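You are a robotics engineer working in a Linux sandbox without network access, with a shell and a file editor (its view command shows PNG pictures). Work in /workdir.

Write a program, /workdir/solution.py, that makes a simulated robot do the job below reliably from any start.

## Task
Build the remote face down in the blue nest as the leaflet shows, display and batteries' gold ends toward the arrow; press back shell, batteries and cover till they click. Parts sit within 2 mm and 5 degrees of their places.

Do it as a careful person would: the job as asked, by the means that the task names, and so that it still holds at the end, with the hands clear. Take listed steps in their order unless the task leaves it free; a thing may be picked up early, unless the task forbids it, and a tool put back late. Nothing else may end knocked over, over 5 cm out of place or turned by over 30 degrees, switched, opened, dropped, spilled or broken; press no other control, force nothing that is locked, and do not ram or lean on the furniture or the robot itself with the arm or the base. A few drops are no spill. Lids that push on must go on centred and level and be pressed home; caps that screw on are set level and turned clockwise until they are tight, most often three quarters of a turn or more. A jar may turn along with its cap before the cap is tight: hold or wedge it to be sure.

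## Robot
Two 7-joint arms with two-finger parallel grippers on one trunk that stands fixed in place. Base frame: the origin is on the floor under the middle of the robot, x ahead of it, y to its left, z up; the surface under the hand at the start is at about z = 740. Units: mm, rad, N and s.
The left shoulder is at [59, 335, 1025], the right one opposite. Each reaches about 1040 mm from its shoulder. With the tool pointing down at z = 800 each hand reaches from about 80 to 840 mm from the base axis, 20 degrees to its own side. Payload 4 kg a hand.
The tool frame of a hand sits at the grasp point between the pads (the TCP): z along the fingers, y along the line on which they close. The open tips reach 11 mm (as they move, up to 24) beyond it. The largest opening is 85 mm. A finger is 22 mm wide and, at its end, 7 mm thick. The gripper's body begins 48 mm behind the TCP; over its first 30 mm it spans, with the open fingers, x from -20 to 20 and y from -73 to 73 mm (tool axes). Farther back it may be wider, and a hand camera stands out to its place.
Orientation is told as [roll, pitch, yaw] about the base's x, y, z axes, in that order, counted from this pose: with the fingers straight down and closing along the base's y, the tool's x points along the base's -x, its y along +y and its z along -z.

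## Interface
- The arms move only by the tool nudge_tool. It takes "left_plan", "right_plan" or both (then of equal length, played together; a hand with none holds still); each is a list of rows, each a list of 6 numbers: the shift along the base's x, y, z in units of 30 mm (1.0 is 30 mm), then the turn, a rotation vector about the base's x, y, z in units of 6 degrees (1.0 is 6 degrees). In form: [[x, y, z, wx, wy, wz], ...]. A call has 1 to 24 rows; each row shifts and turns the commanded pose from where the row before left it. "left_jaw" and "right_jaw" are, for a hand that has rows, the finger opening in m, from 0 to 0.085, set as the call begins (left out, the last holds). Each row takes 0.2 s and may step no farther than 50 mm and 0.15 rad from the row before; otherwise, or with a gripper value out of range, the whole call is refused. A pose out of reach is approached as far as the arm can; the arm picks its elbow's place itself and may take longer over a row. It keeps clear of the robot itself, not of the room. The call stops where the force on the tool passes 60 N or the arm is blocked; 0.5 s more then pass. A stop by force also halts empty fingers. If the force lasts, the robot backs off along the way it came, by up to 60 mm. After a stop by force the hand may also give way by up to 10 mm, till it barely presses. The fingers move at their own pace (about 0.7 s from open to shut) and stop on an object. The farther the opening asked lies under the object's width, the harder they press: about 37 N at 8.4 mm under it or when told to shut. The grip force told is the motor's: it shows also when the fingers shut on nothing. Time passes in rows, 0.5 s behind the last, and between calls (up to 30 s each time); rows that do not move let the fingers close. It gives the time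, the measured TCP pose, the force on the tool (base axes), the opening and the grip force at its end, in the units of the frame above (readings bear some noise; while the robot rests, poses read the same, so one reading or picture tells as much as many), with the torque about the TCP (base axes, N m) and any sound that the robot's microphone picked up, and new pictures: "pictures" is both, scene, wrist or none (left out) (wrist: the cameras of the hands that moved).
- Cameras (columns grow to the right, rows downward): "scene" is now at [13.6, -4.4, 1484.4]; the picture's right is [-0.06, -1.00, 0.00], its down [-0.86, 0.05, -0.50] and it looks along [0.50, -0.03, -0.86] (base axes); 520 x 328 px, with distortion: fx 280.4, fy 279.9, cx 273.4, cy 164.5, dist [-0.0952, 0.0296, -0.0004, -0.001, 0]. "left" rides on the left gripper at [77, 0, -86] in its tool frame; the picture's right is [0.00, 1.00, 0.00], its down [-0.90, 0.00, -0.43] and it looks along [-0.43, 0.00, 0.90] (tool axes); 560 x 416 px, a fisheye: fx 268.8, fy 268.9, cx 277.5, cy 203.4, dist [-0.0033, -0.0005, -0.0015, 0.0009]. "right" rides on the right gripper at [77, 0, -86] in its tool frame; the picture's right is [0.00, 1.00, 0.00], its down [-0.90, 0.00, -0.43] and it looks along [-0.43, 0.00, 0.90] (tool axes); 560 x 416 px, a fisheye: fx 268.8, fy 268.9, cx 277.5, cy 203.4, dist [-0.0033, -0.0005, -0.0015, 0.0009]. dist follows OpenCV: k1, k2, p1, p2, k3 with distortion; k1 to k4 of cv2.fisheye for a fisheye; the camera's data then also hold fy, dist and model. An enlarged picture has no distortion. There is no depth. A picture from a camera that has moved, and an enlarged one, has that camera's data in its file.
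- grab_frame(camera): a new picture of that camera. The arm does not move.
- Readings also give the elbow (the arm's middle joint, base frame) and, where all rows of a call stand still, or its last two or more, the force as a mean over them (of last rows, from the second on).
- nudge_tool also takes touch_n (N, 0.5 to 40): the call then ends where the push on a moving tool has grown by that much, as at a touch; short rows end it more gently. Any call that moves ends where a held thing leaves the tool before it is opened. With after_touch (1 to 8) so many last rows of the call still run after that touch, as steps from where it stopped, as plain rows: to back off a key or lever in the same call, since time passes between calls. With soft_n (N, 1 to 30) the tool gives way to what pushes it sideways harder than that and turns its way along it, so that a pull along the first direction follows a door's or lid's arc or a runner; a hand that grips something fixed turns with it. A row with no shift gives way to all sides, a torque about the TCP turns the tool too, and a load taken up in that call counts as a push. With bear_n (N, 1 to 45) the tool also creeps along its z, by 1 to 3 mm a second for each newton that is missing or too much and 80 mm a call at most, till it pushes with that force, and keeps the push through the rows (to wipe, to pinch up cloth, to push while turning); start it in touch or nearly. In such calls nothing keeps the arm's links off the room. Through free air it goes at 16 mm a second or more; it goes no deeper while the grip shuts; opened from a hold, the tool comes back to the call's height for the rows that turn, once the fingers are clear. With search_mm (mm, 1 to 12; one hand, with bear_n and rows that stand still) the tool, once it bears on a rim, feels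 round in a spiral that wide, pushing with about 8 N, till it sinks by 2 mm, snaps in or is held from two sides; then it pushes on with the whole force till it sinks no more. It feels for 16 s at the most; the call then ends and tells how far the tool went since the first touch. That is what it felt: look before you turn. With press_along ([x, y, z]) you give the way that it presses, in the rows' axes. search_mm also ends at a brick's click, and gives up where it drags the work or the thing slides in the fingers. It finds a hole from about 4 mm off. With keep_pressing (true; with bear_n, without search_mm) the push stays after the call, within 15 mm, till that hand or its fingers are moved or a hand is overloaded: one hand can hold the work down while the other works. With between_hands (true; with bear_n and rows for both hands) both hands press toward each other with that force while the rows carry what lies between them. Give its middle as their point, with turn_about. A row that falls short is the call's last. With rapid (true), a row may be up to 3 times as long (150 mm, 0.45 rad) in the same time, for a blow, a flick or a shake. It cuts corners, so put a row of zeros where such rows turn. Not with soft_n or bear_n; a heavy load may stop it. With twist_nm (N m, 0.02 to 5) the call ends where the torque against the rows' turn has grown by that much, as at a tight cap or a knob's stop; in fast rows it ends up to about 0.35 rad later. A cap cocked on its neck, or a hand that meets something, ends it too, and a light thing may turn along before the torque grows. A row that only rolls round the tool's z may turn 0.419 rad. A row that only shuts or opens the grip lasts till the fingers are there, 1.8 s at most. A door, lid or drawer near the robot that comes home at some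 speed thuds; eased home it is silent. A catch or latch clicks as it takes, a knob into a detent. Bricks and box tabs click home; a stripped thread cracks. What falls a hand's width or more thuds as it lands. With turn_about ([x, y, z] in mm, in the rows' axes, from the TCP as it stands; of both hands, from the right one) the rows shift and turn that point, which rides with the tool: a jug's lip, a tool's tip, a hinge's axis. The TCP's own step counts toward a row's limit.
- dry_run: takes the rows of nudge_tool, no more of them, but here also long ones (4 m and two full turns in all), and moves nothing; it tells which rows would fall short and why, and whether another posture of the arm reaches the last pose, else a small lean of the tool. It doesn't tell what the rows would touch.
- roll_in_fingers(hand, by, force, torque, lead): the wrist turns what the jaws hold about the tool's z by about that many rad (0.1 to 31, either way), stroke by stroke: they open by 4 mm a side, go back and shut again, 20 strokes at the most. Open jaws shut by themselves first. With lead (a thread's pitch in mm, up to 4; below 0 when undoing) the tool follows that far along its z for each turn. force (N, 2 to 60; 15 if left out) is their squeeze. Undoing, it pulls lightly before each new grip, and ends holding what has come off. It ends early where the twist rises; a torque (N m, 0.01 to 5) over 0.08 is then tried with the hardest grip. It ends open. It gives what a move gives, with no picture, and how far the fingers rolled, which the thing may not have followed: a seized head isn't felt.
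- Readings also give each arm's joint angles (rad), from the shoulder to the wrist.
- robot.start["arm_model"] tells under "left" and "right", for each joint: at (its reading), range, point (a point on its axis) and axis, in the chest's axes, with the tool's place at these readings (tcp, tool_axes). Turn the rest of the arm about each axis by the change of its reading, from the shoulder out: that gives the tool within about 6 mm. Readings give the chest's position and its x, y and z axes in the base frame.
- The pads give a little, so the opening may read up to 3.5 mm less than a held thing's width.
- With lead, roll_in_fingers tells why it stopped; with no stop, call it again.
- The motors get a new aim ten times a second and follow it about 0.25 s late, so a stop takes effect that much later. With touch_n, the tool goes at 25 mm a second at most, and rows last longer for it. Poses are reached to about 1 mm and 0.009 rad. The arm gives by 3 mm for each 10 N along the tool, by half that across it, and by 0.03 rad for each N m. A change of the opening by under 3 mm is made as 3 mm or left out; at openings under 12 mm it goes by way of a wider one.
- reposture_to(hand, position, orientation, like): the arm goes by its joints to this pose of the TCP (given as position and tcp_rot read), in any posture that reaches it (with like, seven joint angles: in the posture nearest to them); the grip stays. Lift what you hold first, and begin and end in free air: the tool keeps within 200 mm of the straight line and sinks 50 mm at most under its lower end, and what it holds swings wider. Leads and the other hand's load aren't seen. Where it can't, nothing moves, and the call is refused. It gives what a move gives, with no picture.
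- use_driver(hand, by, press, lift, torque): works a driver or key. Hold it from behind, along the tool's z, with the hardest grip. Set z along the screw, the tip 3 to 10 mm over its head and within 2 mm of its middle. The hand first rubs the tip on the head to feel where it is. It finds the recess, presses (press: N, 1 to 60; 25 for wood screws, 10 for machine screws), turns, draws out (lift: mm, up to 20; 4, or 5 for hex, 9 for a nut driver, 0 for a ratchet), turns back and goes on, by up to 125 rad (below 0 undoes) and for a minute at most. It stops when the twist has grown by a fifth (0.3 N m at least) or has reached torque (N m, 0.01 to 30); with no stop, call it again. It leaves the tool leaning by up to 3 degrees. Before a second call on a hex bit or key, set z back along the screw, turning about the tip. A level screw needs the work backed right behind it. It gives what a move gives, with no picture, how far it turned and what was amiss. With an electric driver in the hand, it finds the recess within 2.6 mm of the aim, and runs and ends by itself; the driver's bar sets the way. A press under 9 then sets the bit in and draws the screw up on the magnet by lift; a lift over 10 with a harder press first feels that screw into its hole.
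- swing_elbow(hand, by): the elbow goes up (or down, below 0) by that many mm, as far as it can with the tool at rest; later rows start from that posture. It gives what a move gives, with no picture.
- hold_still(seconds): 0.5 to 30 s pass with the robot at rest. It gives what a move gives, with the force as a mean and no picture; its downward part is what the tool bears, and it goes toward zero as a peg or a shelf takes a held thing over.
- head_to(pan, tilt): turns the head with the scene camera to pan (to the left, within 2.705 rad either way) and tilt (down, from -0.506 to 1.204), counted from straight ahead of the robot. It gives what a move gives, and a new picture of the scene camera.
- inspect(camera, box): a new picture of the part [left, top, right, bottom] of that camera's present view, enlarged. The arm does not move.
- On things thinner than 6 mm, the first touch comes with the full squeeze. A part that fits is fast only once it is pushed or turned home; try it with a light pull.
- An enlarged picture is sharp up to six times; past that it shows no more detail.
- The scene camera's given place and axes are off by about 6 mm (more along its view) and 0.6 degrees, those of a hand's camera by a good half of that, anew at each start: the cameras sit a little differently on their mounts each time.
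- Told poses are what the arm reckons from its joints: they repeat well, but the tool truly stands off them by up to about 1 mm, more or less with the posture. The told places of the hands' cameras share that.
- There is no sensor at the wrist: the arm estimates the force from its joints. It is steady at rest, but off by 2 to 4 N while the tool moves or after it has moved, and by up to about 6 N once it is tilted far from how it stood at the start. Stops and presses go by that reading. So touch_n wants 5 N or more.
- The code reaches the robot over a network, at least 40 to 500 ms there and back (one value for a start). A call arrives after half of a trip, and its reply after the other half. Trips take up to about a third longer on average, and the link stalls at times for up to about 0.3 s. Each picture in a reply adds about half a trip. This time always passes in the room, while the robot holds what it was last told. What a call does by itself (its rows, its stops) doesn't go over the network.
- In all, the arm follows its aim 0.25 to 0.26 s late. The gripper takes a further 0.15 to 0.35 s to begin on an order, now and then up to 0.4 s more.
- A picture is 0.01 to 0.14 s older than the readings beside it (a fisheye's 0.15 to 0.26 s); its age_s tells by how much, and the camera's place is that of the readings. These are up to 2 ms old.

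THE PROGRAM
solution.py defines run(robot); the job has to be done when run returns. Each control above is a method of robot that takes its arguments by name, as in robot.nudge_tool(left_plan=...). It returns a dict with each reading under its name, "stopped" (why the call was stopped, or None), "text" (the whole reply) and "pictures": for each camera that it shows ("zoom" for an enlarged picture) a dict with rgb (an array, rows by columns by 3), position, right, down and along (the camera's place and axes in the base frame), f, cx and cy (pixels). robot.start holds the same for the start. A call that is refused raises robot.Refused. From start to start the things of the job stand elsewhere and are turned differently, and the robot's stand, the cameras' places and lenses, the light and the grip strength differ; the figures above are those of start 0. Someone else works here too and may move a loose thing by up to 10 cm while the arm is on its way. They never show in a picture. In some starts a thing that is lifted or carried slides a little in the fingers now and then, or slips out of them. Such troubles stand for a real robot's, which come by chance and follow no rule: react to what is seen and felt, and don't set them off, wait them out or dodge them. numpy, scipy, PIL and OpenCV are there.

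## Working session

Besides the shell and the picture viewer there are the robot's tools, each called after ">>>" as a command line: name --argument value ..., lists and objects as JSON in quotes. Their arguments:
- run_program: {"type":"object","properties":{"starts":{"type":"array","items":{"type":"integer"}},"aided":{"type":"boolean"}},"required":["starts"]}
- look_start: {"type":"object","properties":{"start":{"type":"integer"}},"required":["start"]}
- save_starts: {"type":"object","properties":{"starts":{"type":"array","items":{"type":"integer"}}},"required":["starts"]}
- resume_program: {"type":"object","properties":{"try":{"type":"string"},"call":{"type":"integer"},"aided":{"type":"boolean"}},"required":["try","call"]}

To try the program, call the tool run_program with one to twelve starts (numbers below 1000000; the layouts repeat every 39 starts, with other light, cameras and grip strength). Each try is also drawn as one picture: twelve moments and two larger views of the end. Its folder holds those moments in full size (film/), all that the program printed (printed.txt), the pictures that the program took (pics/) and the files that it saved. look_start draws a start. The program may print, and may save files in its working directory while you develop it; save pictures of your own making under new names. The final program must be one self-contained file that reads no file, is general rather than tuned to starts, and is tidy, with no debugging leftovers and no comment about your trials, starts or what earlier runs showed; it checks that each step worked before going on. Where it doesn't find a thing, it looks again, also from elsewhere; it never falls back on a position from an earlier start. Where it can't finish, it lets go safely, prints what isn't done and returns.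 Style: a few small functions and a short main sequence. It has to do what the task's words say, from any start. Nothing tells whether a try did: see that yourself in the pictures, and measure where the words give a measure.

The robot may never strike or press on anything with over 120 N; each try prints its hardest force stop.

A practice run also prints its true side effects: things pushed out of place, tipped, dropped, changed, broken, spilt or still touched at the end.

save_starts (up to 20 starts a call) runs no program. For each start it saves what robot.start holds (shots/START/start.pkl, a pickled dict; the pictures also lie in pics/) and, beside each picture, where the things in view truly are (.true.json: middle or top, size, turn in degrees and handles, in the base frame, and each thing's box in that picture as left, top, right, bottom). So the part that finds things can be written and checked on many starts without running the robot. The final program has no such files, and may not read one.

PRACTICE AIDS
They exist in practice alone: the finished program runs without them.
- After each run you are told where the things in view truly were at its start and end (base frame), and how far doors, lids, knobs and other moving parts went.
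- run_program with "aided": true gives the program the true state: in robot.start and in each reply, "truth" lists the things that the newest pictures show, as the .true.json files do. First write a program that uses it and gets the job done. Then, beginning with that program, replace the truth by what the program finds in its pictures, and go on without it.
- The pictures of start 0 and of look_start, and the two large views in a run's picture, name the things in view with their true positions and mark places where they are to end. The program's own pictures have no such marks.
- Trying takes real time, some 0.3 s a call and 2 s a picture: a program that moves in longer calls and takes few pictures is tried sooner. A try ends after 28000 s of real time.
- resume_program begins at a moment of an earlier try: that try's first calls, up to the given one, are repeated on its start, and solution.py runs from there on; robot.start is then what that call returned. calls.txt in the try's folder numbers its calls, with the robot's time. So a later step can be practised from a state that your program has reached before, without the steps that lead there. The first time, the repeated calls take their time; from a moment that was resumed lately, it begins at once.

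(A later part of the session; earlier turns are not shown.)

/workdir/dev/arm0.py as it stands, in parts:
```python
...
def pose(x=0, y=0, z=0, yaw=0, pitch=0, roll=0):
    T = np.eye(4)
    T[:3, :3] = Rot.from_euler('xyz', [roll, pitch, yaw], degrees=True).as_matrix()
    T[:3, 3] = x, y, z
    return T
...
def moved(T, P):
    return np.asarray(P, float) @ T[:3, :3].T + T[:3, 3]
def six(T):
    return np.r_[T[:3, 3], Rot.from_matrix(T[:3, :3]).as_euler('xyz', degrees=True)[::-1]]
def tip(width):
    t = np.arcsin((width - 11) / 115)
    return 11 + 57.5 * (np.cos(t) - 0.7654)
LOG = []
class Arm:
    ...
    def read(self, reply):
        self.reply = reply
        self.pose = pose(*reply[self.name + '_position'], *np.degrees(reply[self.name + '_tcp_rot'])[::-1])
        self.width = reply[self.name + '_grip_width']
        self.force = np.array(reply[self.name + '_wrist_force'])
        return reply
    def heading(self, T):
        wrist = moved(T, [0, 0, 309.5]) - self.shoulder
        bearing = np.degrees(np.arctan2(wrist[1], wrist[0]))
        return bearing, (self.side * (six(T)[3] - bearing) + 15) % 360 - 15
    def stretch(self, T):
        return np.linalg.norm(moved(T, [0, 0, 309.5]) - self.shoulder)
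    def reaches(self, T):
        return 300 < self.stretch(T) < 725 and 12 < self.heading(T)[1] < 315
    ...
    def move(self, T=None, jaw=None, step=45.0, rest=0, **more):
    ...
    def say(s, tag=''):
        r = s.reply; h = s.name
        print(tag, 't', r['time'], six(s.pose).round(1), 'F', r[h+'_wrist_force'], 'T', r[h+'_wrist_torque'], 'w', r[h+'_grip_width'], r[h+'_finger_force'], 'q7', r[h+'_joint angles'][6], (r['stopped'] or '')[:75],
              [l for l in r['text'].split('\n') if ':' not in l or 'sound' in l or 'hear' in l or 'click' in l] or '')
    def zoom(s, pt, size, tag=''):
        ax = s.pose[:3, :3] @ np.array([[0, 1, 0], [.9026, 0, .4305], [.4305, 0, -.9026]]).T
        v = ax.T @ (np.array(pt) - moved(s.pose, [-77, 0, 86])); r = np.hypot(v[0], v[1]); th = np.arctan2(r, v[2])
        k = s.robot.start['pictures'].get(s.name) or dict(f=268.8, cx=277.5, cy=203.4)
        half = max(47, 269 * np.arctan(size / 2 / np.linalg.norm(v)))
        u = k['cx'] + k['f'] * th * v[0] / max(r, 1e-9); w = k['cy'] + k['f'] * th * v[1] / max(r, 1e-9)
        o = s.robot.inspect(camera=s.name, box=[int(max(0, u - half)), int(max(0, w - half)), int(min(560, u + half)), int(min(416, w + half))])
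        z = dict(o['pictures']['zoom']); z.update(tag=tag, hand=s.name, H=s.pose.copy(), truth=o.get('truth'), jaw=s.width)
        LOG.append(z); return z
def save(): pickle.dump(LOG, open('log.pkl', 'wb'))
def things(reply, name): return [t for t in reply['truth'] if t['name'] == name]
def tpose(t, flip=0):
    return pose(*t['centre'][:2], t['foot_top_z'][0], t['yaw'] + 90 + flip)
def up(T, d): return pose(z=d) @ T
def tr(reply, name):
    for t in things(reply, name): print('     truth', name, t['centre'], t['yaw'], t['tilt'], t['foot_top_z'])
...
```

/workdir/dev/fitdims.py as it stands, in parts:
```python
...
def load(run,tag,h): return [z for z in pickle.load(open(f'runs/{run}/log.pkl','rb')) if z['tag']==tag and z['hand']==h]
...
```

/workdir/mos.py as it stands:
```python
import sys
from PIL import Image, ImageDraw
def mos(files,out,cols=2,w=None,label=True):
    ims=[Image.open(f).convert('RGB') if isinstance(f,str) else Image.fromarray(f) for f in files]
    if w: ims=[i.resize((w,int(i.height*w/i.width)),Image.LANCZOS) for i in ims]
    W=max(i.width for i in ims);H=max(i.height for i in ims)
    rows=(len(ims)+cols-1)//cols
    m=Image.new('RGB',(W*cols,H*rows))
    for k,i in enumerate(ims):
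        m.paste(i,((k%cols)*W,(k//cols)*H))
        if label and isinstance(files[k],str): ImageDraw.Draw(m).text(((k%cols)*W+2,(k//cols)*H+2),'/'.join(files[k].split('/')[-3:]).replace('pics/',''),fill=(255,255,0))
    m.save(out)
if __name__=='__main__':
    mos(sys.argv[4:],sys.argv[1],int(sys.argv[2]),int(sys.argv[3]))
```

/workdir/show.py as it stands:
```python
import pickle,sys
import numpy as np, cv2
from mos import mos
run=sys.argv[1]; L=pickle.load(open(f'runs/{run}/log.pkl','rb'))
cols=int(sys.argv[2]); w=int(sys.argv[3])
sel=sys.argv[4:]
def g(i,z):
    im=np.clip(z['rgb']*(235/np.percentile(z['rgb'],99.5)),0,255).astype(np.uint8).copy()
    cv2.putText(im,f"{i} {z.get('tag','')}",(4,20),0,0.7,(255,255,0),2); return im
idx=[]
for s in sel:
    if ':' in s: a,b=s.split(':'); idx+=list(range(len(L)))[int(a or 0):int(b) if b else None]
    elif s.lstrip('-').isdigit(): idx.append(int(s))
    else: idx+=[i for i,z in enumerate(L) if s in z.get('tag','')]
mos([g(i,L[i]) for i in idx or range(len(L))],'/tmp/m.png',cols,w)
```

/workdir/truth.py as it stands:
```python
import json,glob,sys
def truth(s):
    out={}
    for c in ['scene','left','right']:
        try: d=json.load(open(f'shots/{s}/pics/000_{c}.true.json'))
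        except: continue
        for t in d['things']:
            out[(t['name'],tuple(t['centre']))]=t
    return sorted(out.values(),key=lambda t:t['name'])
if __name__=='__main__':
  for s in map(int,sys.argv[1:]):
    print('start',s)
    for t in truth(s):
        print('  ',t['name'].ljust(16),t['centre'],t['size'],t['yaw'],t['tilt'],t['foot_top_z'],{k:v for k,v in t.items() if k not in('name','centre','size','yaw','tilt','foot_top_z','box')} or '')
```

View /tmp/m.png

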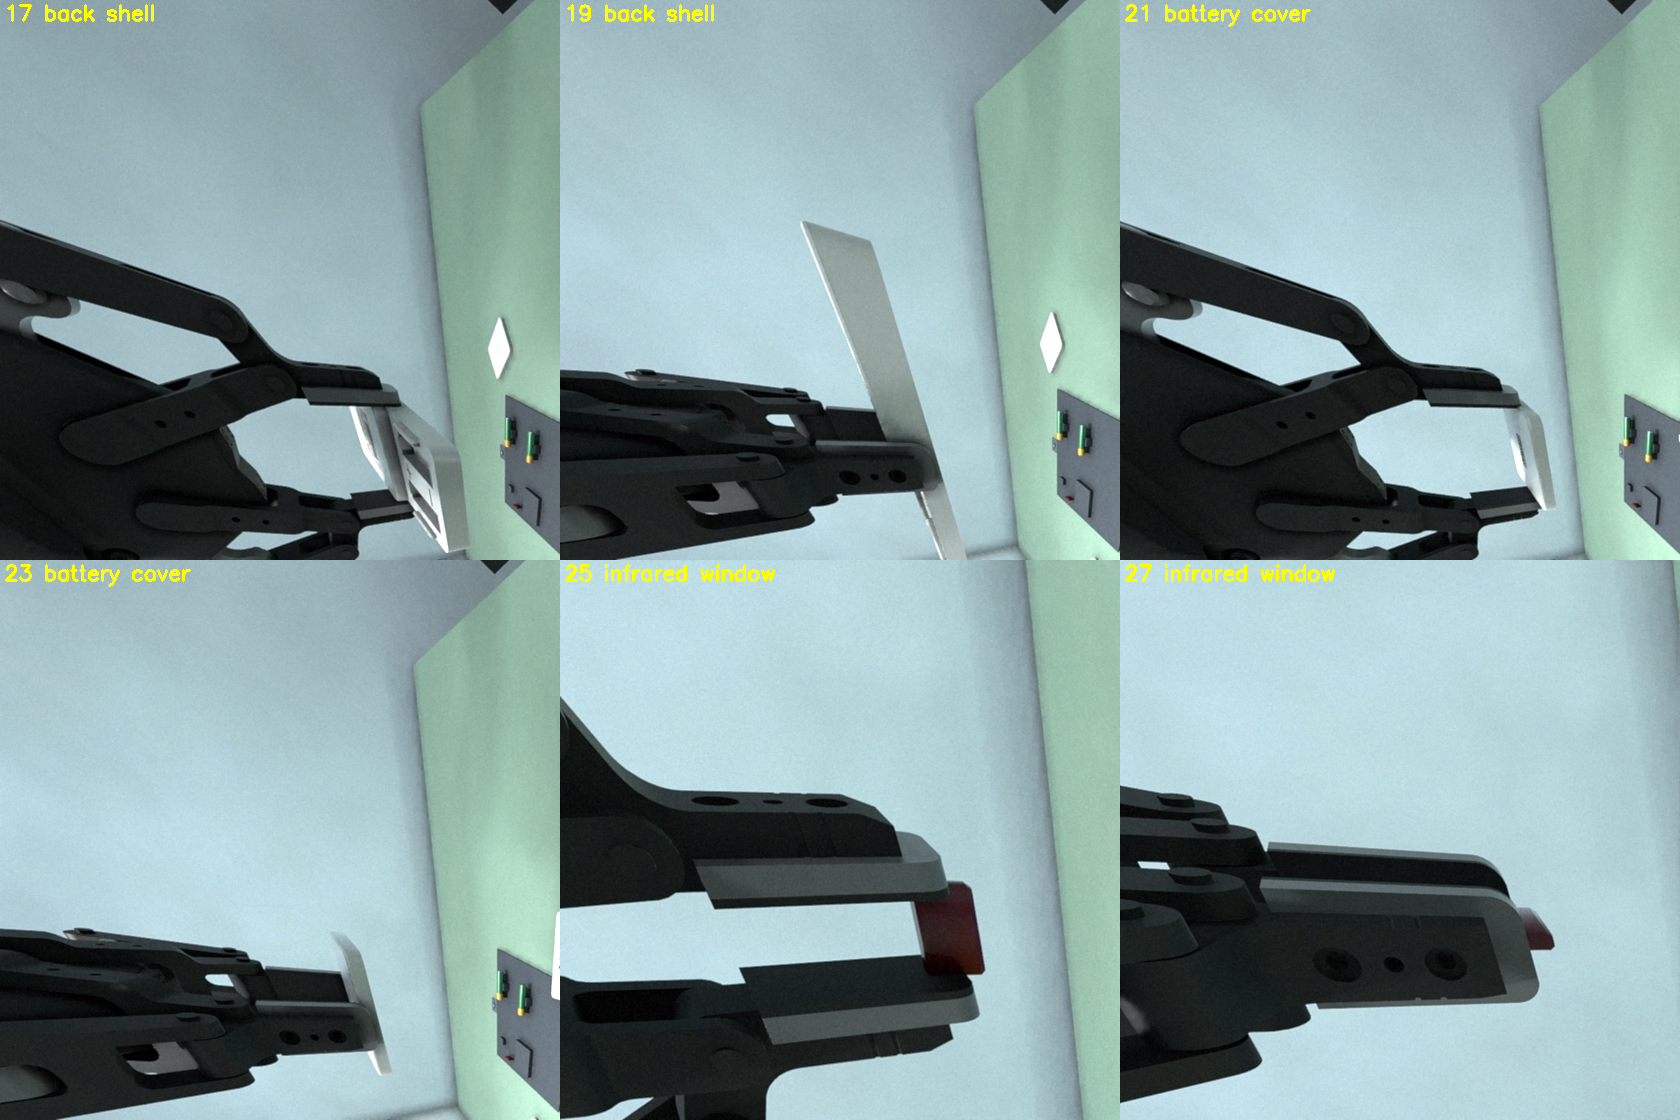

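View /workdir/runs/017_start2/film.png

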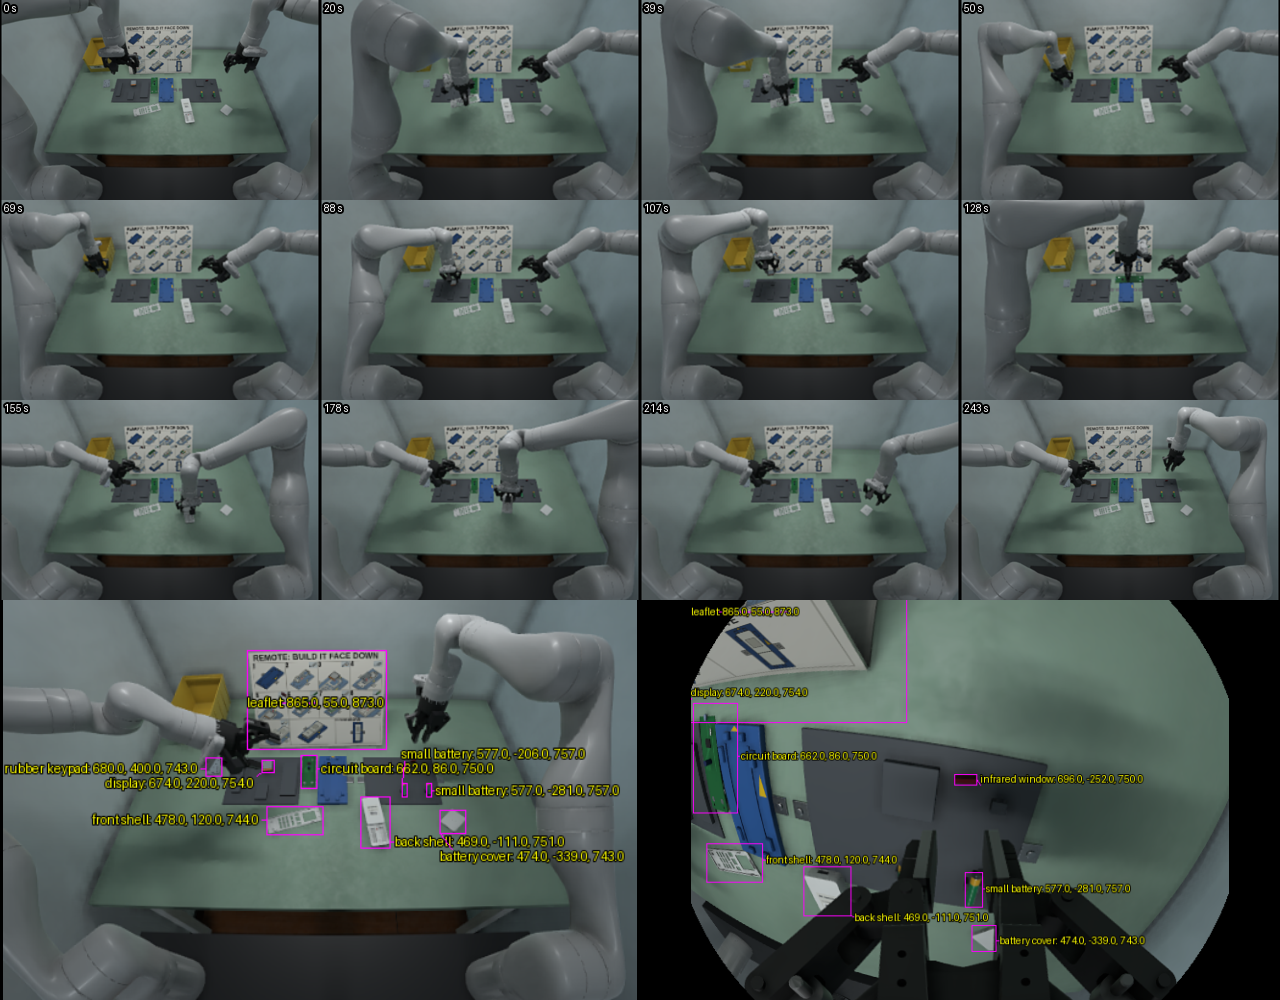

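```bash
cd /workdir
cat > dev/exp_full.py <<'E'
def carry(a, name, P, G, W, D, open_by=6, squeeze=4, last=10, rel=5, force=6):
    G = G @ pose(z=tip(W))
    if not (a.reaches(P @ G) and a.reaches(D @ G)):
        G = G @ pose(yaw=180)
    print('==', name, np.round([a.heading(P @ G)[1], a.stretch(P @ G), a.heading(D @ G)[1], a.stretch(D @ G)]), six(D @ G))
    a.move(pose(z=max(0, 860 - a.aim[2, 3])) @ a.aim)
    a.move(up(P @ G, 70), jaw=W + open_by)
    a.move(up(P @ G, 8), rest=2)
    a.move(P @ G, step=3, touch_n=6); a.say('down')
    a.move(jaw=max(0, W - squeeze), rest=5); a.say('shut')
    a.move(up(P @ G, 70), step=15, rest=2)
    a.move(up(D @ G, 70)); a.move(up(D @ G, last), step=20, rest=3); a.say('hover')
    z = a.zoom(moved(a.pose, [0, 0, -22]), 170 if W > 45 or 'circ' in name else 90, name + ' hover'); tr(z, name)
    a.move(up(D @ G, -3), step=1.5, touch_n=force); a.say('set')
    z = a.zoom(moved(a.pose, [0, 0, -22]), 170 if W > 45 or 'circ' in name else 90, name + ' set'); tr(z, name)
    a.move(jaw=W + rel, rest=4); a.say('open')
    a.move(up(a.aim, 30), step=10, rest=2)
    z = a.zoom(D[:3, 3], 170 if W > 45 or 'circ' in name else 90, name + ' done'); tr(z, name)
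    return G
def press(a, name, D, force, yaw=0):
    T = D @ pose(z=tip(0), yaw=yaw)
    a.move(up(T, 25), jaw=0, rest=3); a.move(up(T, 6), step=10)
    a.move(up(T, -15), step=1, touch_n=force); a.say('press'); print(a.reply['text'].split('\n')[:3])
    z = a.zoom(D[:3, 3], 170, name + ' pressed'); tr(z, name)
    a.move(up(T, 25), step=10)
def run(robot):
    L, R = Arm(robot, 'left'), Arm(robot, 'right')
    S = robot.start
    T = lambda n, k=0: tpose(things(S, n)[k])
    b = max(things(S, 'small battery'), key=lambda t: t['centre'][1])
    N = pose(b['centre'][0] + 48, b['centre'][1] + 215.7, 752)
    def park(a): a.move(pose(z=max(0, 880 - a.aim[2, 3])) @ a.aim); a.move(pose(400, 380 * a.side, 950, 40 * a.side))
    try:
        park(R)
        carry(L, 'front shell', T('front shell'), pose(0, 0, .5), 50.6, N)
        carry(L, 'display', T('display'), pose(-13, 0, 1), 38, N @ pose(45.5, 0, 0))
        carry(L, 'rubber keypad', T('rubber keypad'), pose(0, 0, 1.5), 42.5, N @ pose(-13.1, 0, -1.5))
        park(L)
        carry(R, 'infrared window', T('infrared window'), pose(0, 0, 5.5), 18, N @ pose(72.3, 0, 2))
        park(R)
        carry(L, 'circuit board', pose(662, 87, 750, 2) @ pose(.25), pose(4.56, 0, 4), 8, N @ pose(-1, 0, 4.6), squeeze=8)
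        park(L)
        carry(R, 'back shell', T('back shell'), pose(0, 0, 4), 50.6, N @ pose(0, 0, 4.6), force=10)
        press(R, 'back shell', N @ pose(10, 0, 21.4), 35)
        for k, y in ((0, 12), (1, -12)):
            t = things(S, 'small battery')[k]
            carry(R, 'small battery', pose(*t['centre']), pose(0, 0, -1.2), 10.5, N @ pose(-46, y, 15), squeeze=10)
            press(R, 'small battery', N @ pose(-46, y, 20), 25)
        carry(R, 'battery cover', T('battery cover'), pose(0, 0, .7), 50.1, N @ pose(-45, 0, 15.2), force=10)
        press(R, 'battery cover', N @ pose(-45, 0, 21.4), 30)
        park(R)
    finally: save()
E
cat dev/arm0.py dev/exp_full.py > solution.py
```

```text
(no output)
```

>>> run_program --starts '[2]' --aided true

```text
start 2: the program ran to its end; ended at 273 s after 161 calls; force stops 0; side effects: none; picture: runs/018_start2/film.png
truly, at the start (base frame, mm): front shell middle [478.0, 120.0, 744.0], turned -163.0 degrees; rubber keypad middle [678.0, 401.0, 743.0], turned -80.0 degrees; display middle [674.0, 221.0, 754.0], turned -84.0 degrees; circuit board middle [662.0, 87.0, 751.0], turned -88.0 degrees; infrared window middle [697.0, -254.0, 749.0], turned -82.0 degrees; back shell middle [469.0, -110.0, 751.0], turned -82.0 degrees; small battery middle [577.0, -206.0, 757.0], turned -90.0 degrees; small battery middle [577.0, -281.0, 757.0], turned -90.0 degrees; battery cover middle [475.0, -338.0, 743.0], turned -136.0 degrees; leaflet middle [865.0, 55.0, 873.0], turned -88.0 degrees
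truly, at the end (base frame, mm): front shell middle [625.0, 10.0, 756.0], turned -90.0 degrees; rubber keypad middle [613.0, 10.0, 754.0], turned -90.0 degrees; display middle [671.0, 10.0, 755.0], turned -90.0 degrees; circuit board middle [625.0, 10.0, 763.0], turned -90.0 degrees; infrared window middle [698.0, 10.0, 759.0], turned -90.0 degrees; back shell middle [625.0, 10.0, 765.0], turned -90.0 degrees; small battery middle [579.0, 22.0, 766.0], turned -90.0 degrees; small battery middle [579.0, -2.0, 766.0], turned -90.0 degrees; battery cover middle [420.0, -308.0, 743.0], turned -132.0 degrees
1.3 [ 575.5 -280.9  780.6 -179.7    0.7   -0.2] F [-1.5, 3.4, 1.8] T [0.13, -0.18, 0.05] w 10.0 25.1 q7 -0.112  
hover t 217.3 [ 577.1   -2.7  800.4 -179.8    0.6   -0.1] F [-1.9, 0.6, 0.8] T [-0.01, -0.27, 0.1] w 10.0 24.6 q7 -0.569  
     truth small battery [579.0, 22.0, 766.0] -90.0 2 [761.0, 772.0]
     truth small battery [579.0, -3.0, 777.0] -90.0 11 [771.0, 783.0]
set t 219.7 [ 577.4   -2.2  794.1 -179.8    0.6   -0.1] F [0.0, 1.5, 2.8] T [-0.08, -0.07, 0.11] w 10.0 25.2 q7 -0.569 stopped in row 8 (right hand): the force on the tool changed by as much as  
     truth small battery [579.0, 22.0, 766.0] -90.0 2 [761.0, 771.0]
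     truth small battery [579.0, -2.0, 771.0] -90.0 11 [765.0, 777.0]
open t 221.6 [ 577.2   -3.3  794.3 -179.8    0.6   -0.1] F [-0.2, -0.2, 2.2] T [0.1, -0.08, 0.01] w 15.1 0.0 q7 -0.569  
     truth small battery [579.0, 22.0, 766.0] -90.0 2 [761.0, 772.0]
     truth small battery [579.0, -2.0, 771.0] -90.0 11 [765.0, 777.0]
press t 235.8 [577.4  -1.2 794.1  -0.3   0.1   0.4] F [-7.7, -0.5, 21.2] T [-0.19, -0.28, 0.05] w 0.0 15.2 q7 2.183  ['heard: snap']
['time: 235.8', 'left_position: [399.4, 379.5, 950.2]', 'left_tcp_rot: [-0.003, 0.002, 0.7]']
     truth small battery [579.0, 22.0, 766.0] -90.0 3 [761.0, 771.0]
     truth small battery [579.0, -1.0, 766.0] -90.0 7 [760.0, 771.0]
== battery cover [ 45. 418.  33. 625.] [580.     9.7  788.96   0.     0.     0.  ]
down t 245.4 [ 473.5 -339.1  762.1  -45.9    0.6   -0.1] F [-1.5, 0.1, 0.2] T [0.09, -0.28, -0.04] w 56.4 0.0 q7 1.796  
shut t 247.6 [ 473.4 -339.2  762.1  -45.9    0.6   -0.1] F [-1.4, 0.1, 0.2] T [0.13, -0.29, -0.04] w 46.4 0.0 q7 1.796  
hover t 254.0 [578.5   9.  799.    0.2   0.6   0.1] F [-1.8, 0.0, 2.3] T [0.09, -0.34, 0.11] w 46.4 0.0 q7 2.189  
     truth battery cover [420.0, -308.0, 743.0] -132.0 0 [740.0, 746.0]
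set t 256.5 [578.6   9.8 788.5   0.2   0.5   0.3] F [-0.7, 1.9, 5.3] T [0.05, -0.04, 0.04] w 46.8 0.9 q7 2.183  
     truth battery cover [420.0, -308.0, 743.0] -132.0 0 [740.0, 746.0]
open t 258.9 [578.6   9.9 788.6   0.1   0.6   0.1] F [0.5, 0.7, 2.0] T [0.04, 0.07, 0.08] w 55.6 0.1 q7 2.185  
     truth battery cover [420.0, -308.0, 743.0] -132.0 0 [740.0, 746.0]
press t 267.8 [578.4   9.2 791.2   0.1   0.2   0.1] F [-6.2, -1.8, 14.0] T [-0.18, -0.24, 0.12] w 0.0 15.3 q7 2.182  
['time: 267.8', 'left_position: [399.6, 379.5, 950.1]', 'left_tcp_rot: [-0.003, 0.002, 0.7]']
     truth battery cover [420.0, -308.0, 743.0] -132.0 0 [740.0, 746.0]
```

```bash
cd /workdir && cat runs/018_start2/printed.txt | cut -c1-230 | sed 's/ T \[[^]]*\]//; s/stopped in row/STOP/; s/(.* hand): the force on the tool changed by as much as//' | head -70; python show.py 018_start2 6 280 0:31
```

```text
== front shell [314. 470.  30. 652.] [625.     9.7  773.47   0.     0.     0.  ]
down t 15.4 [477.9 119.9 761.7 -73.1   0.    0. ] F [-0.8, -0.7, 0.2] w 56.4 0.0 q7 -1.833  
shut t 17.6 [477.8 119.8 761.8 -73.1   0.    0. ] F [-0.8, -0.7, 0.2] w 50.3 18.8 q7 -1.833  
hover t 30.6 [624.9   9.4 783.5   0.    0.    0. ] F [0.3, -0.8, 0.2] w 50.3 19.2 q7 2.325  
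     truth front shell [625.0, 9.0, 766.0] -90.0 0 [762.0, 770.0]
set t 33.4 [625.    9.9 774.    0.1   0.    0. ] F [-1.1, 0.3, 0.9] w 50.3 19.4 q7 2.32 STOP 9  w 
     truth front shell [625.0, 10.0, 756.0] -90.0 0 [752.0, 760.0]
open t 35.6 [625.3   8.7 773.9   0.1   0.    0.1] F [-0.6, 0.2, 0.1] w 55.6 0.0 q7 2.32  
     truth front shell [625.0, 10.0, 756.0] -90.0 0 [752.0, 760.0]
== display [ 16. 614.  28. 681.] [657.5    9.7  775.88   0.     0.     0.  ]
down t 42.6 [661.1 219.3 775.5   5.8   0.2  -0.1] F [-0.2, -1.3, 1.0] w 44.9 0.1 q7 2.501  
shut t 44.8 [661.2 219.2 775.9   5.8   0.2  -0.1] F [-0.3, -1.3, 1.2] w 38.1 18.9 q7 2.501  
hover t 50.4 [657.7   9.4 785.5   0.   -0.2   0.1] F [0.2, -0.9, 0.4] w 38.1 18.4 q7 2.414  
     truth display [671.0, 9.0, 764.0] -90.0 0 [762.0, 767.0]
set t 53.0 [657.9   9.1 779.    0.   -0.2   0.1] F [-0.5, -0.5, 1.4] w 38.1 18.9 q7 2.412 STOP 9  w 
     truth display [671.0, 9.0, 757.0] -90.0 0 [755.0, 760.0]
open t 55.1 [657.9   9.1 779.1   0.   -0.2   0.1] F [-0.2, -0.8, 0.5] w 43.2 0.0 q7 2.412  
     truth display [671.0, 10.0, 755.0] -90.0 0 [752.0, 757.0]
== rubber keypad [183. 624. 210. 641.] [611.9    9.7  774.29 180.     0.     0.  ]
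down t 66.8 [ 678.7  400.6  763.  -170.1    0.     0. ] F [-0.8, -0.2, 1.0] w 49.1 0.1 q7 -0.01  
shut t 69.2 [ 678.7  400.6  763.1 -170.1    0.     0. ] F [-0.6, 0.0, 0.9] w 41.7 7.1 q7 -0.012  
hover t 75.6 [612.1   9.2 783.4 179.9   0.    0.1] F [-1.1, -1.1, -1.1] w 41.7 7.0 q7 -0.494  
     truth rubber keypad [612.0, 9.0, 764.0] -90.0 1 [760.0, 767.0]
set t 77.8 [612.1   9.3 778.3 179.9   0.    0. ] F [-0.9, 0.7, 0.9] w 41.7 6.8 q7 -0.494 STOP 7  w 
     truth rubber keypad [612.0, 9.0, 758.0] -90.0 1 [755.0, 762.0]
open t 79.9 [612.1   9.3 778.3 179.9   0.    0. ] F [-0.6, 0.4, 0.0] w 47.9 0.0 q7 -0.494  
     truth rubber keypad [612.0, 10.0, 754.0] -90.0 0 [751.0, 757.0]
== infrared window [179. 644. 208. 725.] [697.3    9.7  783.88 180.     0.     0.  ]
down t 95.1 [ 696.8 -254.1  773.6 -172.1    0.     0.4] F [-0.3, 0.3, 1.5] w 23.6 0.0 q7 -0.094  
shut t 97.5 [ 696.7 -254.1  773.5 -172.1    0.     0.4] F [-0.3, 0.3, 1.6] w 18.0 17.1 q7 -0.094  
hover t 103.9 [ 697.4    9.4  793.9 -179.8    0.1    0.2] F [-0.6, 0.3, 1.2] w 18.0 16.6 q7 -0.515  
     truth infrared window [698.0, 9.0, 770.0] -90.0 0 [765.0, 776.0]
set t 106.4 [ 697.3    9.8  782.9 -179.9    0.1    0.2] F [-1.7, 1.3, 5.4] w 18.0 17.1 q7 -0.517  
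     truth infrared window [698.0, 9.0, 759.0] -90.0 0 [753.0, 764.0]
open t 108.5 [ 697.4    9.8  780.9 -179.9    0.1    0.2] F [-1.4, 1.4, -0.6] w 23.1 0.0 q7 -0.518  
     truth infrared window [698.0, 9.0, 759.0] -90.0 0 [754.0, 765.0]
== circuit board [ 24. 657.  29. 656.] [628.56   9.7  785.07   0.     0.     0.  ]
down t 124.3 [667.3  86.4 778.    2.1  -0.1   0.1] F [-0.7, -0.4, 0.8] w 13.9 0.0 q7 2.456  
shut t 126.5 [667.3  86.4 777.9   2.1  -0.1   0.1] F [-0.6, -0.4, 0.8] w 8.0 24.8 q7 2.456  
hover t 131.4 [629.    9.3 794.8  -0.1   0.   -0.2] F [-1.3, -0.2, 1.5] w 8.0 24.3 q7 2.37  
     truth circuit board [624.0, 9.0, 768.0] -90.0 2 [759.0, 777.0]
set t 133.7 [629.4   9.4 791.4  -0.1   0.   -0.2] F [-0.8, -0.3, 1.5] w 8.0 24.5 q7 2.37 STOP 7  w 
     truth circuit board [625.0, 9.0, 764.0] -90.0 2 [756.0, 772.0]
open t 135.6 [628.9   9.3 791.4  -0.1   0.   -0.2] F [0.0, -0.1, 0.6] w 12.8 0.0 q7 2.37  
     truth circuit board [624.0, 9.0, 764.0] -90.0 4 [757.0, 772.0]
== back shell [ 20. 467.  31. 663.] [625.     9.7  781.57   0.     0.     0.  ]
down t 146.4 [ 467.6 -111.3  759.7    7.8    0.3    0.1] F [-0.3, 0.1, 1.2] w 57.1 0.3 q7 2.087 STOP 3   
shut t 148.6 [ 467.7 -110.8  761.2    7.8    0.3    0. ] F [0.1, 0.1, 3.7] w 50.3 18.6 q7 2.087  
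hover t 154.6 [623.3   8.9 791.3   0.2   0.4  -0. ] F [0.0, -1.1, 1.5] w 50.3 18.7 q7 2.286  
     truth back shell [625.0, 9.0, 781.0] -90.0 1 [770.0, 792.0]
set t 157.1 [622.9   9.6 778.    0.2   0.4  -0. ] F [-0.8, 1.6, 0.7] w 50.3 19.0 q7 2.281  
     truth back shell [624.0, 9.0, 768.0] -90.0 1 [757.0, 779.0]
open t 159.2 [623.    8.7 778.1   0.2   0.4  -0. ] F [-0.1, 0.3, -0.5] w 55.6 0.1 q7 2.281  
     truth back shell [625.0, 10.0, 766.0] -90.0 0 [757.0, 775.0]
press t 168.2 [633.9   9.6 796.8   0.1   0.1   0.3] F [-5.2, -1.7, 20.5] w 0.0 15.3 q7 2.316  ['heard: snap']
['time: 168.2', 'left_position: [399.4, 379.5, 950.2]', 'left_tcp_rot: [-0.003, 0.002, 0.7]']
     truth back shell [625.0, 10.0, 765.0] -90.0 0 [756.0, 773.0]
== small battery [ 13. 536.  34. 631.] [579.    21.7  790.29   0.     0.     0.  ]
down t 176.4 [ 575.  -206.9  779.8    0.2    0.4    0.1] F [-1.9, 2.5, 0.5] w 16.8 0.0 q7 2.356  
shut t 178.6 [ 575.  -205.5  780.4    0.2    0.4    0.2] F [-1.2, 4.8, 1.4] w 10.0 24.8 q7 2.356  
hover t 184.3 [577.2  21.3 800.3   0.2   0.4   0.1] F [-1.1, -0.7, 2.1] w 10.0 25.0 q7 2.169  
     truth small battery [580.0, 21.0, 777.0] -90.0 11 [771.0, 783.0]
     truth small battery [577.0, -281.0, 757.0] -90.0 10 [751.0, 763.0]
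set t 187.0 [577.   21.5 793.4   0.1   0.4   0.1] F [-0.3, -0.1, 2.1] w 10.0 24.7 q7 2.166 STOP 9   
     truth small battery [579.0, 22.0, 771.0] -90.0 11 [764.0, 777.0]
     truth small battery [577.0, -281.0, 757.0] -90.0 10 [751.0, 763.0]
open t 189.1 [576.9  20.4 793.5   0.1   0.4   0. ] F [-1.5, -0.9, 0.7] w 14.8 0.0 q7 2.166  
     truth small battery [579.0, 22.0, 771.0] -90.0 16 [764.0, 777.0]
     truth small battery [577.0, -281.0, 757.0] -90.0 10 [751.0, 763.0]
press t 198.0 [577.6  23.  794.1   0.1   0.1   0.4] F [-7.4, -1.4, 20.5] w 0.0 14.9 q7 2.166  ['heard: snap']
```

View /tmp/m.png

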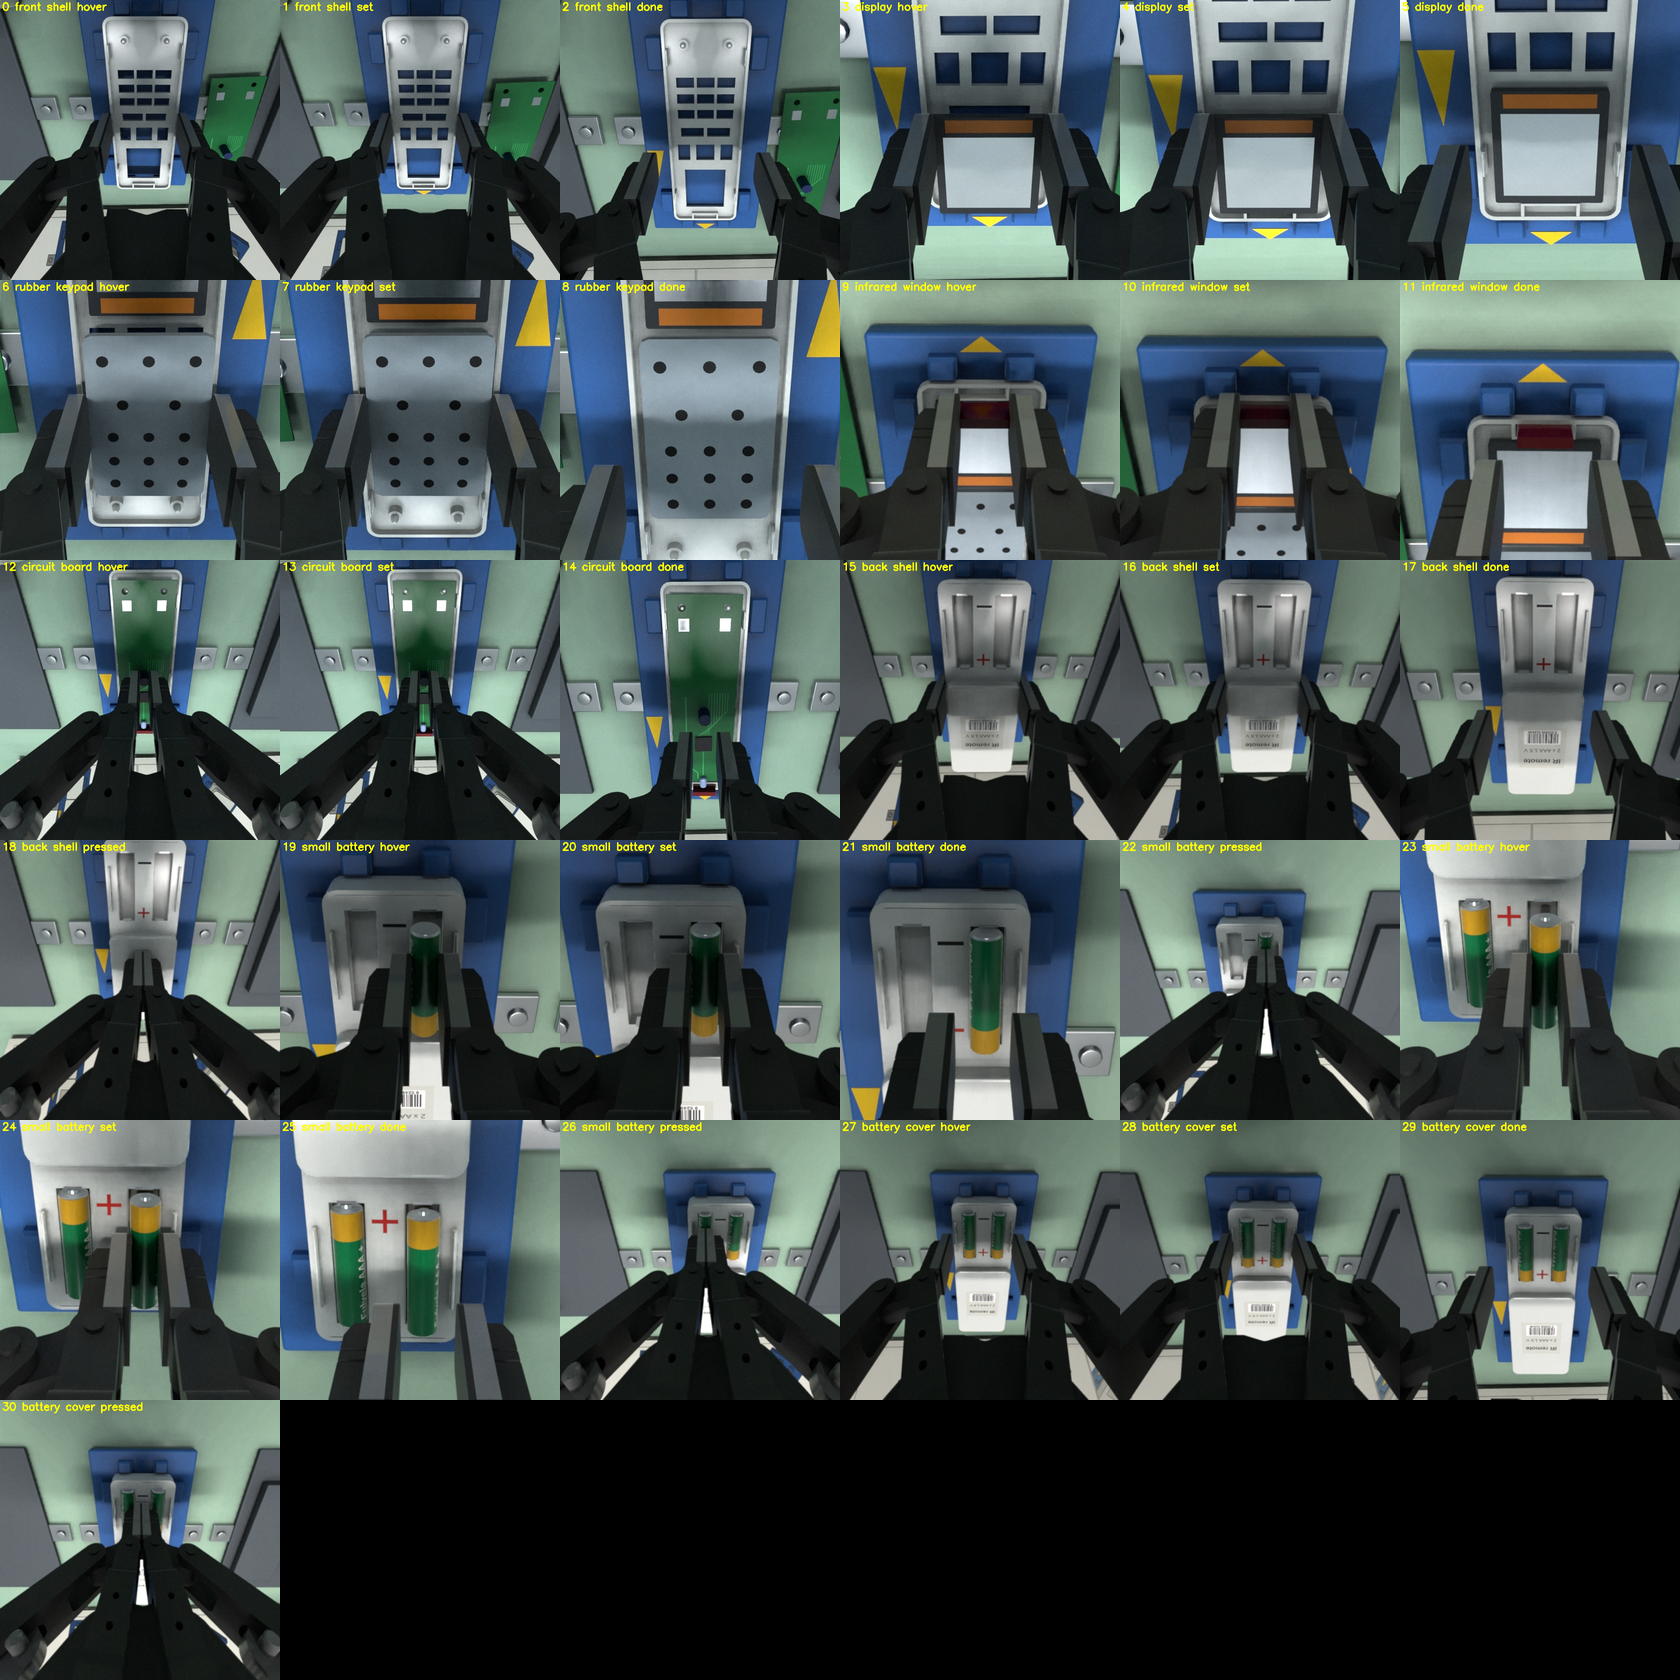

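```bash
cd /workdir
cat > /tmp/rel.py <<'E'
import sys; sys.path.insert(0,'/workdir')
from truth import truth
import numpy as np, pickle
for s in range(39):
    T=truth(s); b=[t for t in T if t['name']=='small battery']
    b1=max(b,key=lambda t:t['centre'][1]); n=np.array(b1['centre'][:2])+[48,215.7]
    o=f"{s:2d} {n.round()} "
    for t in T:
        if t['name'] in('leaflet','parts bin','battery cover','infrared window','display'): o+=f"{t['name'][:4]} {(np.array(t['centre'][:2])-n).round().astype(int)} {t['yaw']:.0f} {t['size'] if t['name']=='parts bin' else ''}| "
    print(o)
E
python /tmp/rel.py
```

```text
 0 [675.  60.] batt [  27 -415] 117 | disp [ 50 215] -90 | infr [   1 -265] -86 | 
 1 [625.  60.] batt [ 118 -288] -15 | disp [ 50 216] -89 | infr [  15 -295] -99 | 
 2 [625.  10.] batt [-150 -348] -136 | disp [ 49 211] -84 | infr [  72 -264] -82 | leaf [240  45] -88 | 
 3 [625. 110.] batt [-101 -383] 173 | disp [ 54 215] -86 | infr [ -16 -249] -92 | 
 4 [625.  60.] batt [-124 -291] 7 | disp [ 49 215] -97 | infr [  14 -283] -82 | 
 5 [675. -90.] batt [  31 -188] 46 | disp [ 50 215] -90 | infr [  24 -267] -94 | 
 6 [675.  10.] batt [  11 -145] -112 | disp [ 51 213] -102 | infr [   3 -265] -73 | 
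 7 [625.  60.] batt [-165   12] 9 | disp [ 50 215] -90 | infr [  66 -300] -60 | leaf [ 259 -128] -103 | 
 8 [625.  60.] batt [ 162 -325] 73 | disp [ 50 216] -90 | infr [  -1 -274] -104 | leaf [254 130] -100 | 
 9 [625.  10.] batt [  92 -113] 40 | disp [ 25 210] -88 | infr [   3 -260] -121 | 
10 [675.  60.] batt [  22 -194] -179 | disp [ 50 215] -90 | infr [  16 -273] -99 | 
11 [625.  60.] batt [17 -3] -29 | disp [ 50 215] -90 | infr [  15 -300] -87 | 
12 [625.  60.] batt [-246 -260] -86 | disp [ 50 215] -90 | infr [   6 -305] -117 | 
13 [675.  60.] batt [   3 -428] -127 | disp [ 47 212] -99 | infr [ -49 -253] -105 | 
14 [725. 110.] batt [ 4 52] 51 | disp [ 50 215] -90 | infr [  -4 -251] -86 | 
15 [675.  10.] batt [-169 -221] -129 | disp [ 57 220] -83 | infr [  24 -273] -123 | 
16 [625. 110.] batt [-186 -354] -109 | disp [ 50 215] -90 | infr [  -3 -263] -98 | leaf [249  43] -84 | 
17 [625. -40.] batt [ 110 -317] -19 | disp [ 53 240] -86 | infr [  27 -279] -108 | 
18 [675. 110.] batt [-92 -95] -176 | disp [ 43 212] -91 | infr [  17 -269] -102 | 
19 [675.  10.] batt [  50 -119] -118 | disp [ 50 215] -90 | infr [  23 -275] -85 | 
20 [725.  60.] batt [-125 -299] -53 | disp [ 50 215] -90 | infr [ -42 -161] -70 | 
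21 [625.  60.] batt [-143 -331] -168 | disp [ 54 214] -84 | infr [  -5 -296] -81 | leaf [234 -43] -83 | 
22 [675. 110.] batt [ 219 -254] -172 | disp [ 31 216] -100 | 
23 [625. -40.] batt [-15  28] -154 | disp [ 50 215] -90 | infr [ -20 -250] -66 | leaf [221  62] -90 | 
24 [675. 110.] batt [-3  5] -24 | disp [ 50 215] -90 | infr [  19 -288] -78 | 
25 [675.  10.] batt [-183  -74] -52 | disp [ 50 215] -90 | infr [  35 -282] -94 | 
26 [625. 160.] batt [ 105 -417] 26 | disp [ 51 219] -93 | infr [   5 -258] -78 | 
27 [625. 160.] batt [69 26] 179 | disp [ 19 208] -82 | infr [ -11 -258] -82 | 
28 [625.  10.] batt [ -57 -360] -71 | disp [ 50 215] -90 | infr [  63 -274] -101 | 
29 [675. 110.] batt [ 111 -311] 121 | disp [ 50 215] -90 | infr [ -37 -158] -89 | 
30 [625.  60.] batt [-122 -223] 24 | disp [ 50 215] -90 | infr [  -1 -285] -109 | 
31 [625.  10.] batt [112 -43] -11 | disp [ 50 215] -90 | infr [  13 -259] -68 | leaf [264  51] -90 | 
32 [675. 110.] batt [-197 -228] -105 | disp [ 50 215] -90 | infr [ -50 -183] -99 | 
33 [725. 110.] batt [-179  -43] 111 | disp [ 44 215] -98 | infr [ -32 -179] -62 | 
34 [675. 160.] batt [-201 -345] -87 | disp [ 50 215] -90 | infr [  34 -287] -62 | 
35 [625. 160.] batt [  83 -418] 21 | disp [ 50 215] -90 | infr [ -56 -259] -96 | leaf [244 -72] -84 | 
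36 [625.  60.] batt [-174  -39] 87 | disp [ 42 213] -94 | infr [  25 -292] -106 | 
37 [675. 160.] batt [ 19 -54] 66 | disp [ 45 219] -81 | infr [  -4 -277] -86 | 
38 [625.  60.] batt [-208 -210] 124 | disp [ 48 215] -89 | infr [  20 -296] -105 | leaf [222 -99] -91 | 
```

```bash
cd /workdir && python - <<'E'
import pickle,numpy as np
for s in (0,3,14,18,22,24,33,11):
    st=pickle.load(open(f'shots/{s}/start.pkl','rb'))
    print(s,st['left_position'],st['left_tcp_rot'],st['left_joint angles'],st['left_elbow'],'|',st['right_position'],st['right_joint angles'],list(st['pictures']))
E
cat dev/arm0.py - > solution.py <<'E'
def run(robot):
    A = [Arm(robot, 'left'), Arm(robot, 'right')]
    try:
        for a in A:
            H = pose(400, 400 * a.side, 1000, 40 * a.side)
            a.read(robot.reposture_to(hand=a.name, position=H[:3, 3].tolist(), orientation=[0, 0, np.radians(40 * a.side)], like=[-0.5, 0.3, -0.7, 1.8, 0.25, 1.2, 2.2]))
            a.aim = H; a.say('home'); print(a.reply[a.name + '_joint angles'], a.reply[a.name + '_elbow'])
        for a, spots in zip(A, ([(400, 440), (420, 150), (620, 60), (620, 280), (590, 480)], [(400, -380), (420, -110), (620, -140), (620, -350)])):
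            for x, y in spots:
                yaw = np.degrees(np.arctan2(y - a.shoulder[1], x - 60)) + 15 * a.side
                a.move(pose(x, y, 1090, yaw) @ pose(77, 0, -86), jaw=85, rest=2); a.say()
                o = robot.inspect(camera=a.name, box=[107, 0, 447, 255])
                z = dict(o['pictures']['zoom']); z.update(tag='survey', hand=a.name, H=a.pose.copy(), truth=o.get('truth'), jaw=a.width)
                LOG.append(z)
            a.move(pose(400, 400 * a.side, 1000, 40 * a.side))
    finally: save()
E
```

```text
0 [495.9, 221.5, 1060.7] [0.0, 0.0, 0.0] [-0.257, 0.442, -0.785, 1.379, 0.309, 1.447, 2.625] [228.1, 382.0, 1406.9] | [479.1, -256.4, 1018.1] [-0.461, 0.464, -0.955, 1.559, 0.387, 1.319, 2.601] ['scene', 'right', 'left']
3 [476.3, 261.8, 1085.5] [0.0, 0.0, 0.0] [-0.227, 0.309, -0.545, 1.408, 0.159, 1.466, 2.829] [180.1, 364.0, 1427.0] | [513.3, -178.4, 1005.5] [-0.169, 0.565, -0.827, 1.41, 0.417, 1.346, 2.47] ['scene', 'right', 'left']
14 [506.7, 368.6, 1029.9] [0.0, -0.002, -0.002] [0.489, 0.426, 0.871, 1.504, -0.332, 1.363, -2.731] [220.9, 253.0, 1406.1] | [514.0, -177.1, 1028.5] [-0.145, 0.539, -0.796, 1.356, 0.38, 1.401, 2.499] ['scene', 'right', 'left']
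18 [524.7, 345.7, 1013.6] [0.0, -0.002, -0.002] [0.607, 0.539, 1.052, 1.487, -0.471, 1.388, -2.67] [246.1, 211.1, 1383.1] | [511.9, -182.9, 1032.4] [-0.166, 0.529, -0.806, 1.36, 0.379, 1.408, 2.51] ['scene', 'right', 'left']
22 [464.9, 281.9, 1068.9] [0.0, 0.0, 0.002] [2.363, -0.78, 1.393, 1.539, 0.777, 1.717, 2.243] [275.0, 527.2, 1328.2] | [440.5, -131.5, 1064.2] [0.01, 0.361, -0.677, 1.44, 0.225, 1.417, 2.45] ['scene', 'right', 'left']
24 [443.0, 314.9, 1068.6] [0.0, -0.002, 0.0] [0.866, 0.257, 1.073, 1.613, -0.227, 1.407, -2.911] [139.1, 250.0, 1429.9] | [533.5, -103.8, 1009.5] [0.182, 0.593, -0.485, 1.225, 0.269, 1.386, 2.498] ['scene', 'right', 'left']
33 [536.5, 324.2, 1007.2] [0.0, 0.0, 0.0] [0.511, 0.504, 0.808, 1.452, -0.367, 1.34, -2.824] [245.1, 234.9, 1390.9] | [444.7, -119.4, 1041.2] [0.068, 0.389, -0.635, 1.47, 0.236, 1.358, 2.424] ['scene', 'right', 'left']
11 [496.9, 218.7, 999.7] [-0.002, 0.0, 0.0] [-0.45, 0.688, -1.251, 1.513, 0.654, 1.414, 2.307] [292.0, 453.0, 1354.0] | [430.9, -161.9, 1053.4] [-0.131, 0.328, -0.764, 1.538, 0.23, 1.367, 2.487] ['scene', 'right', 'left']
```

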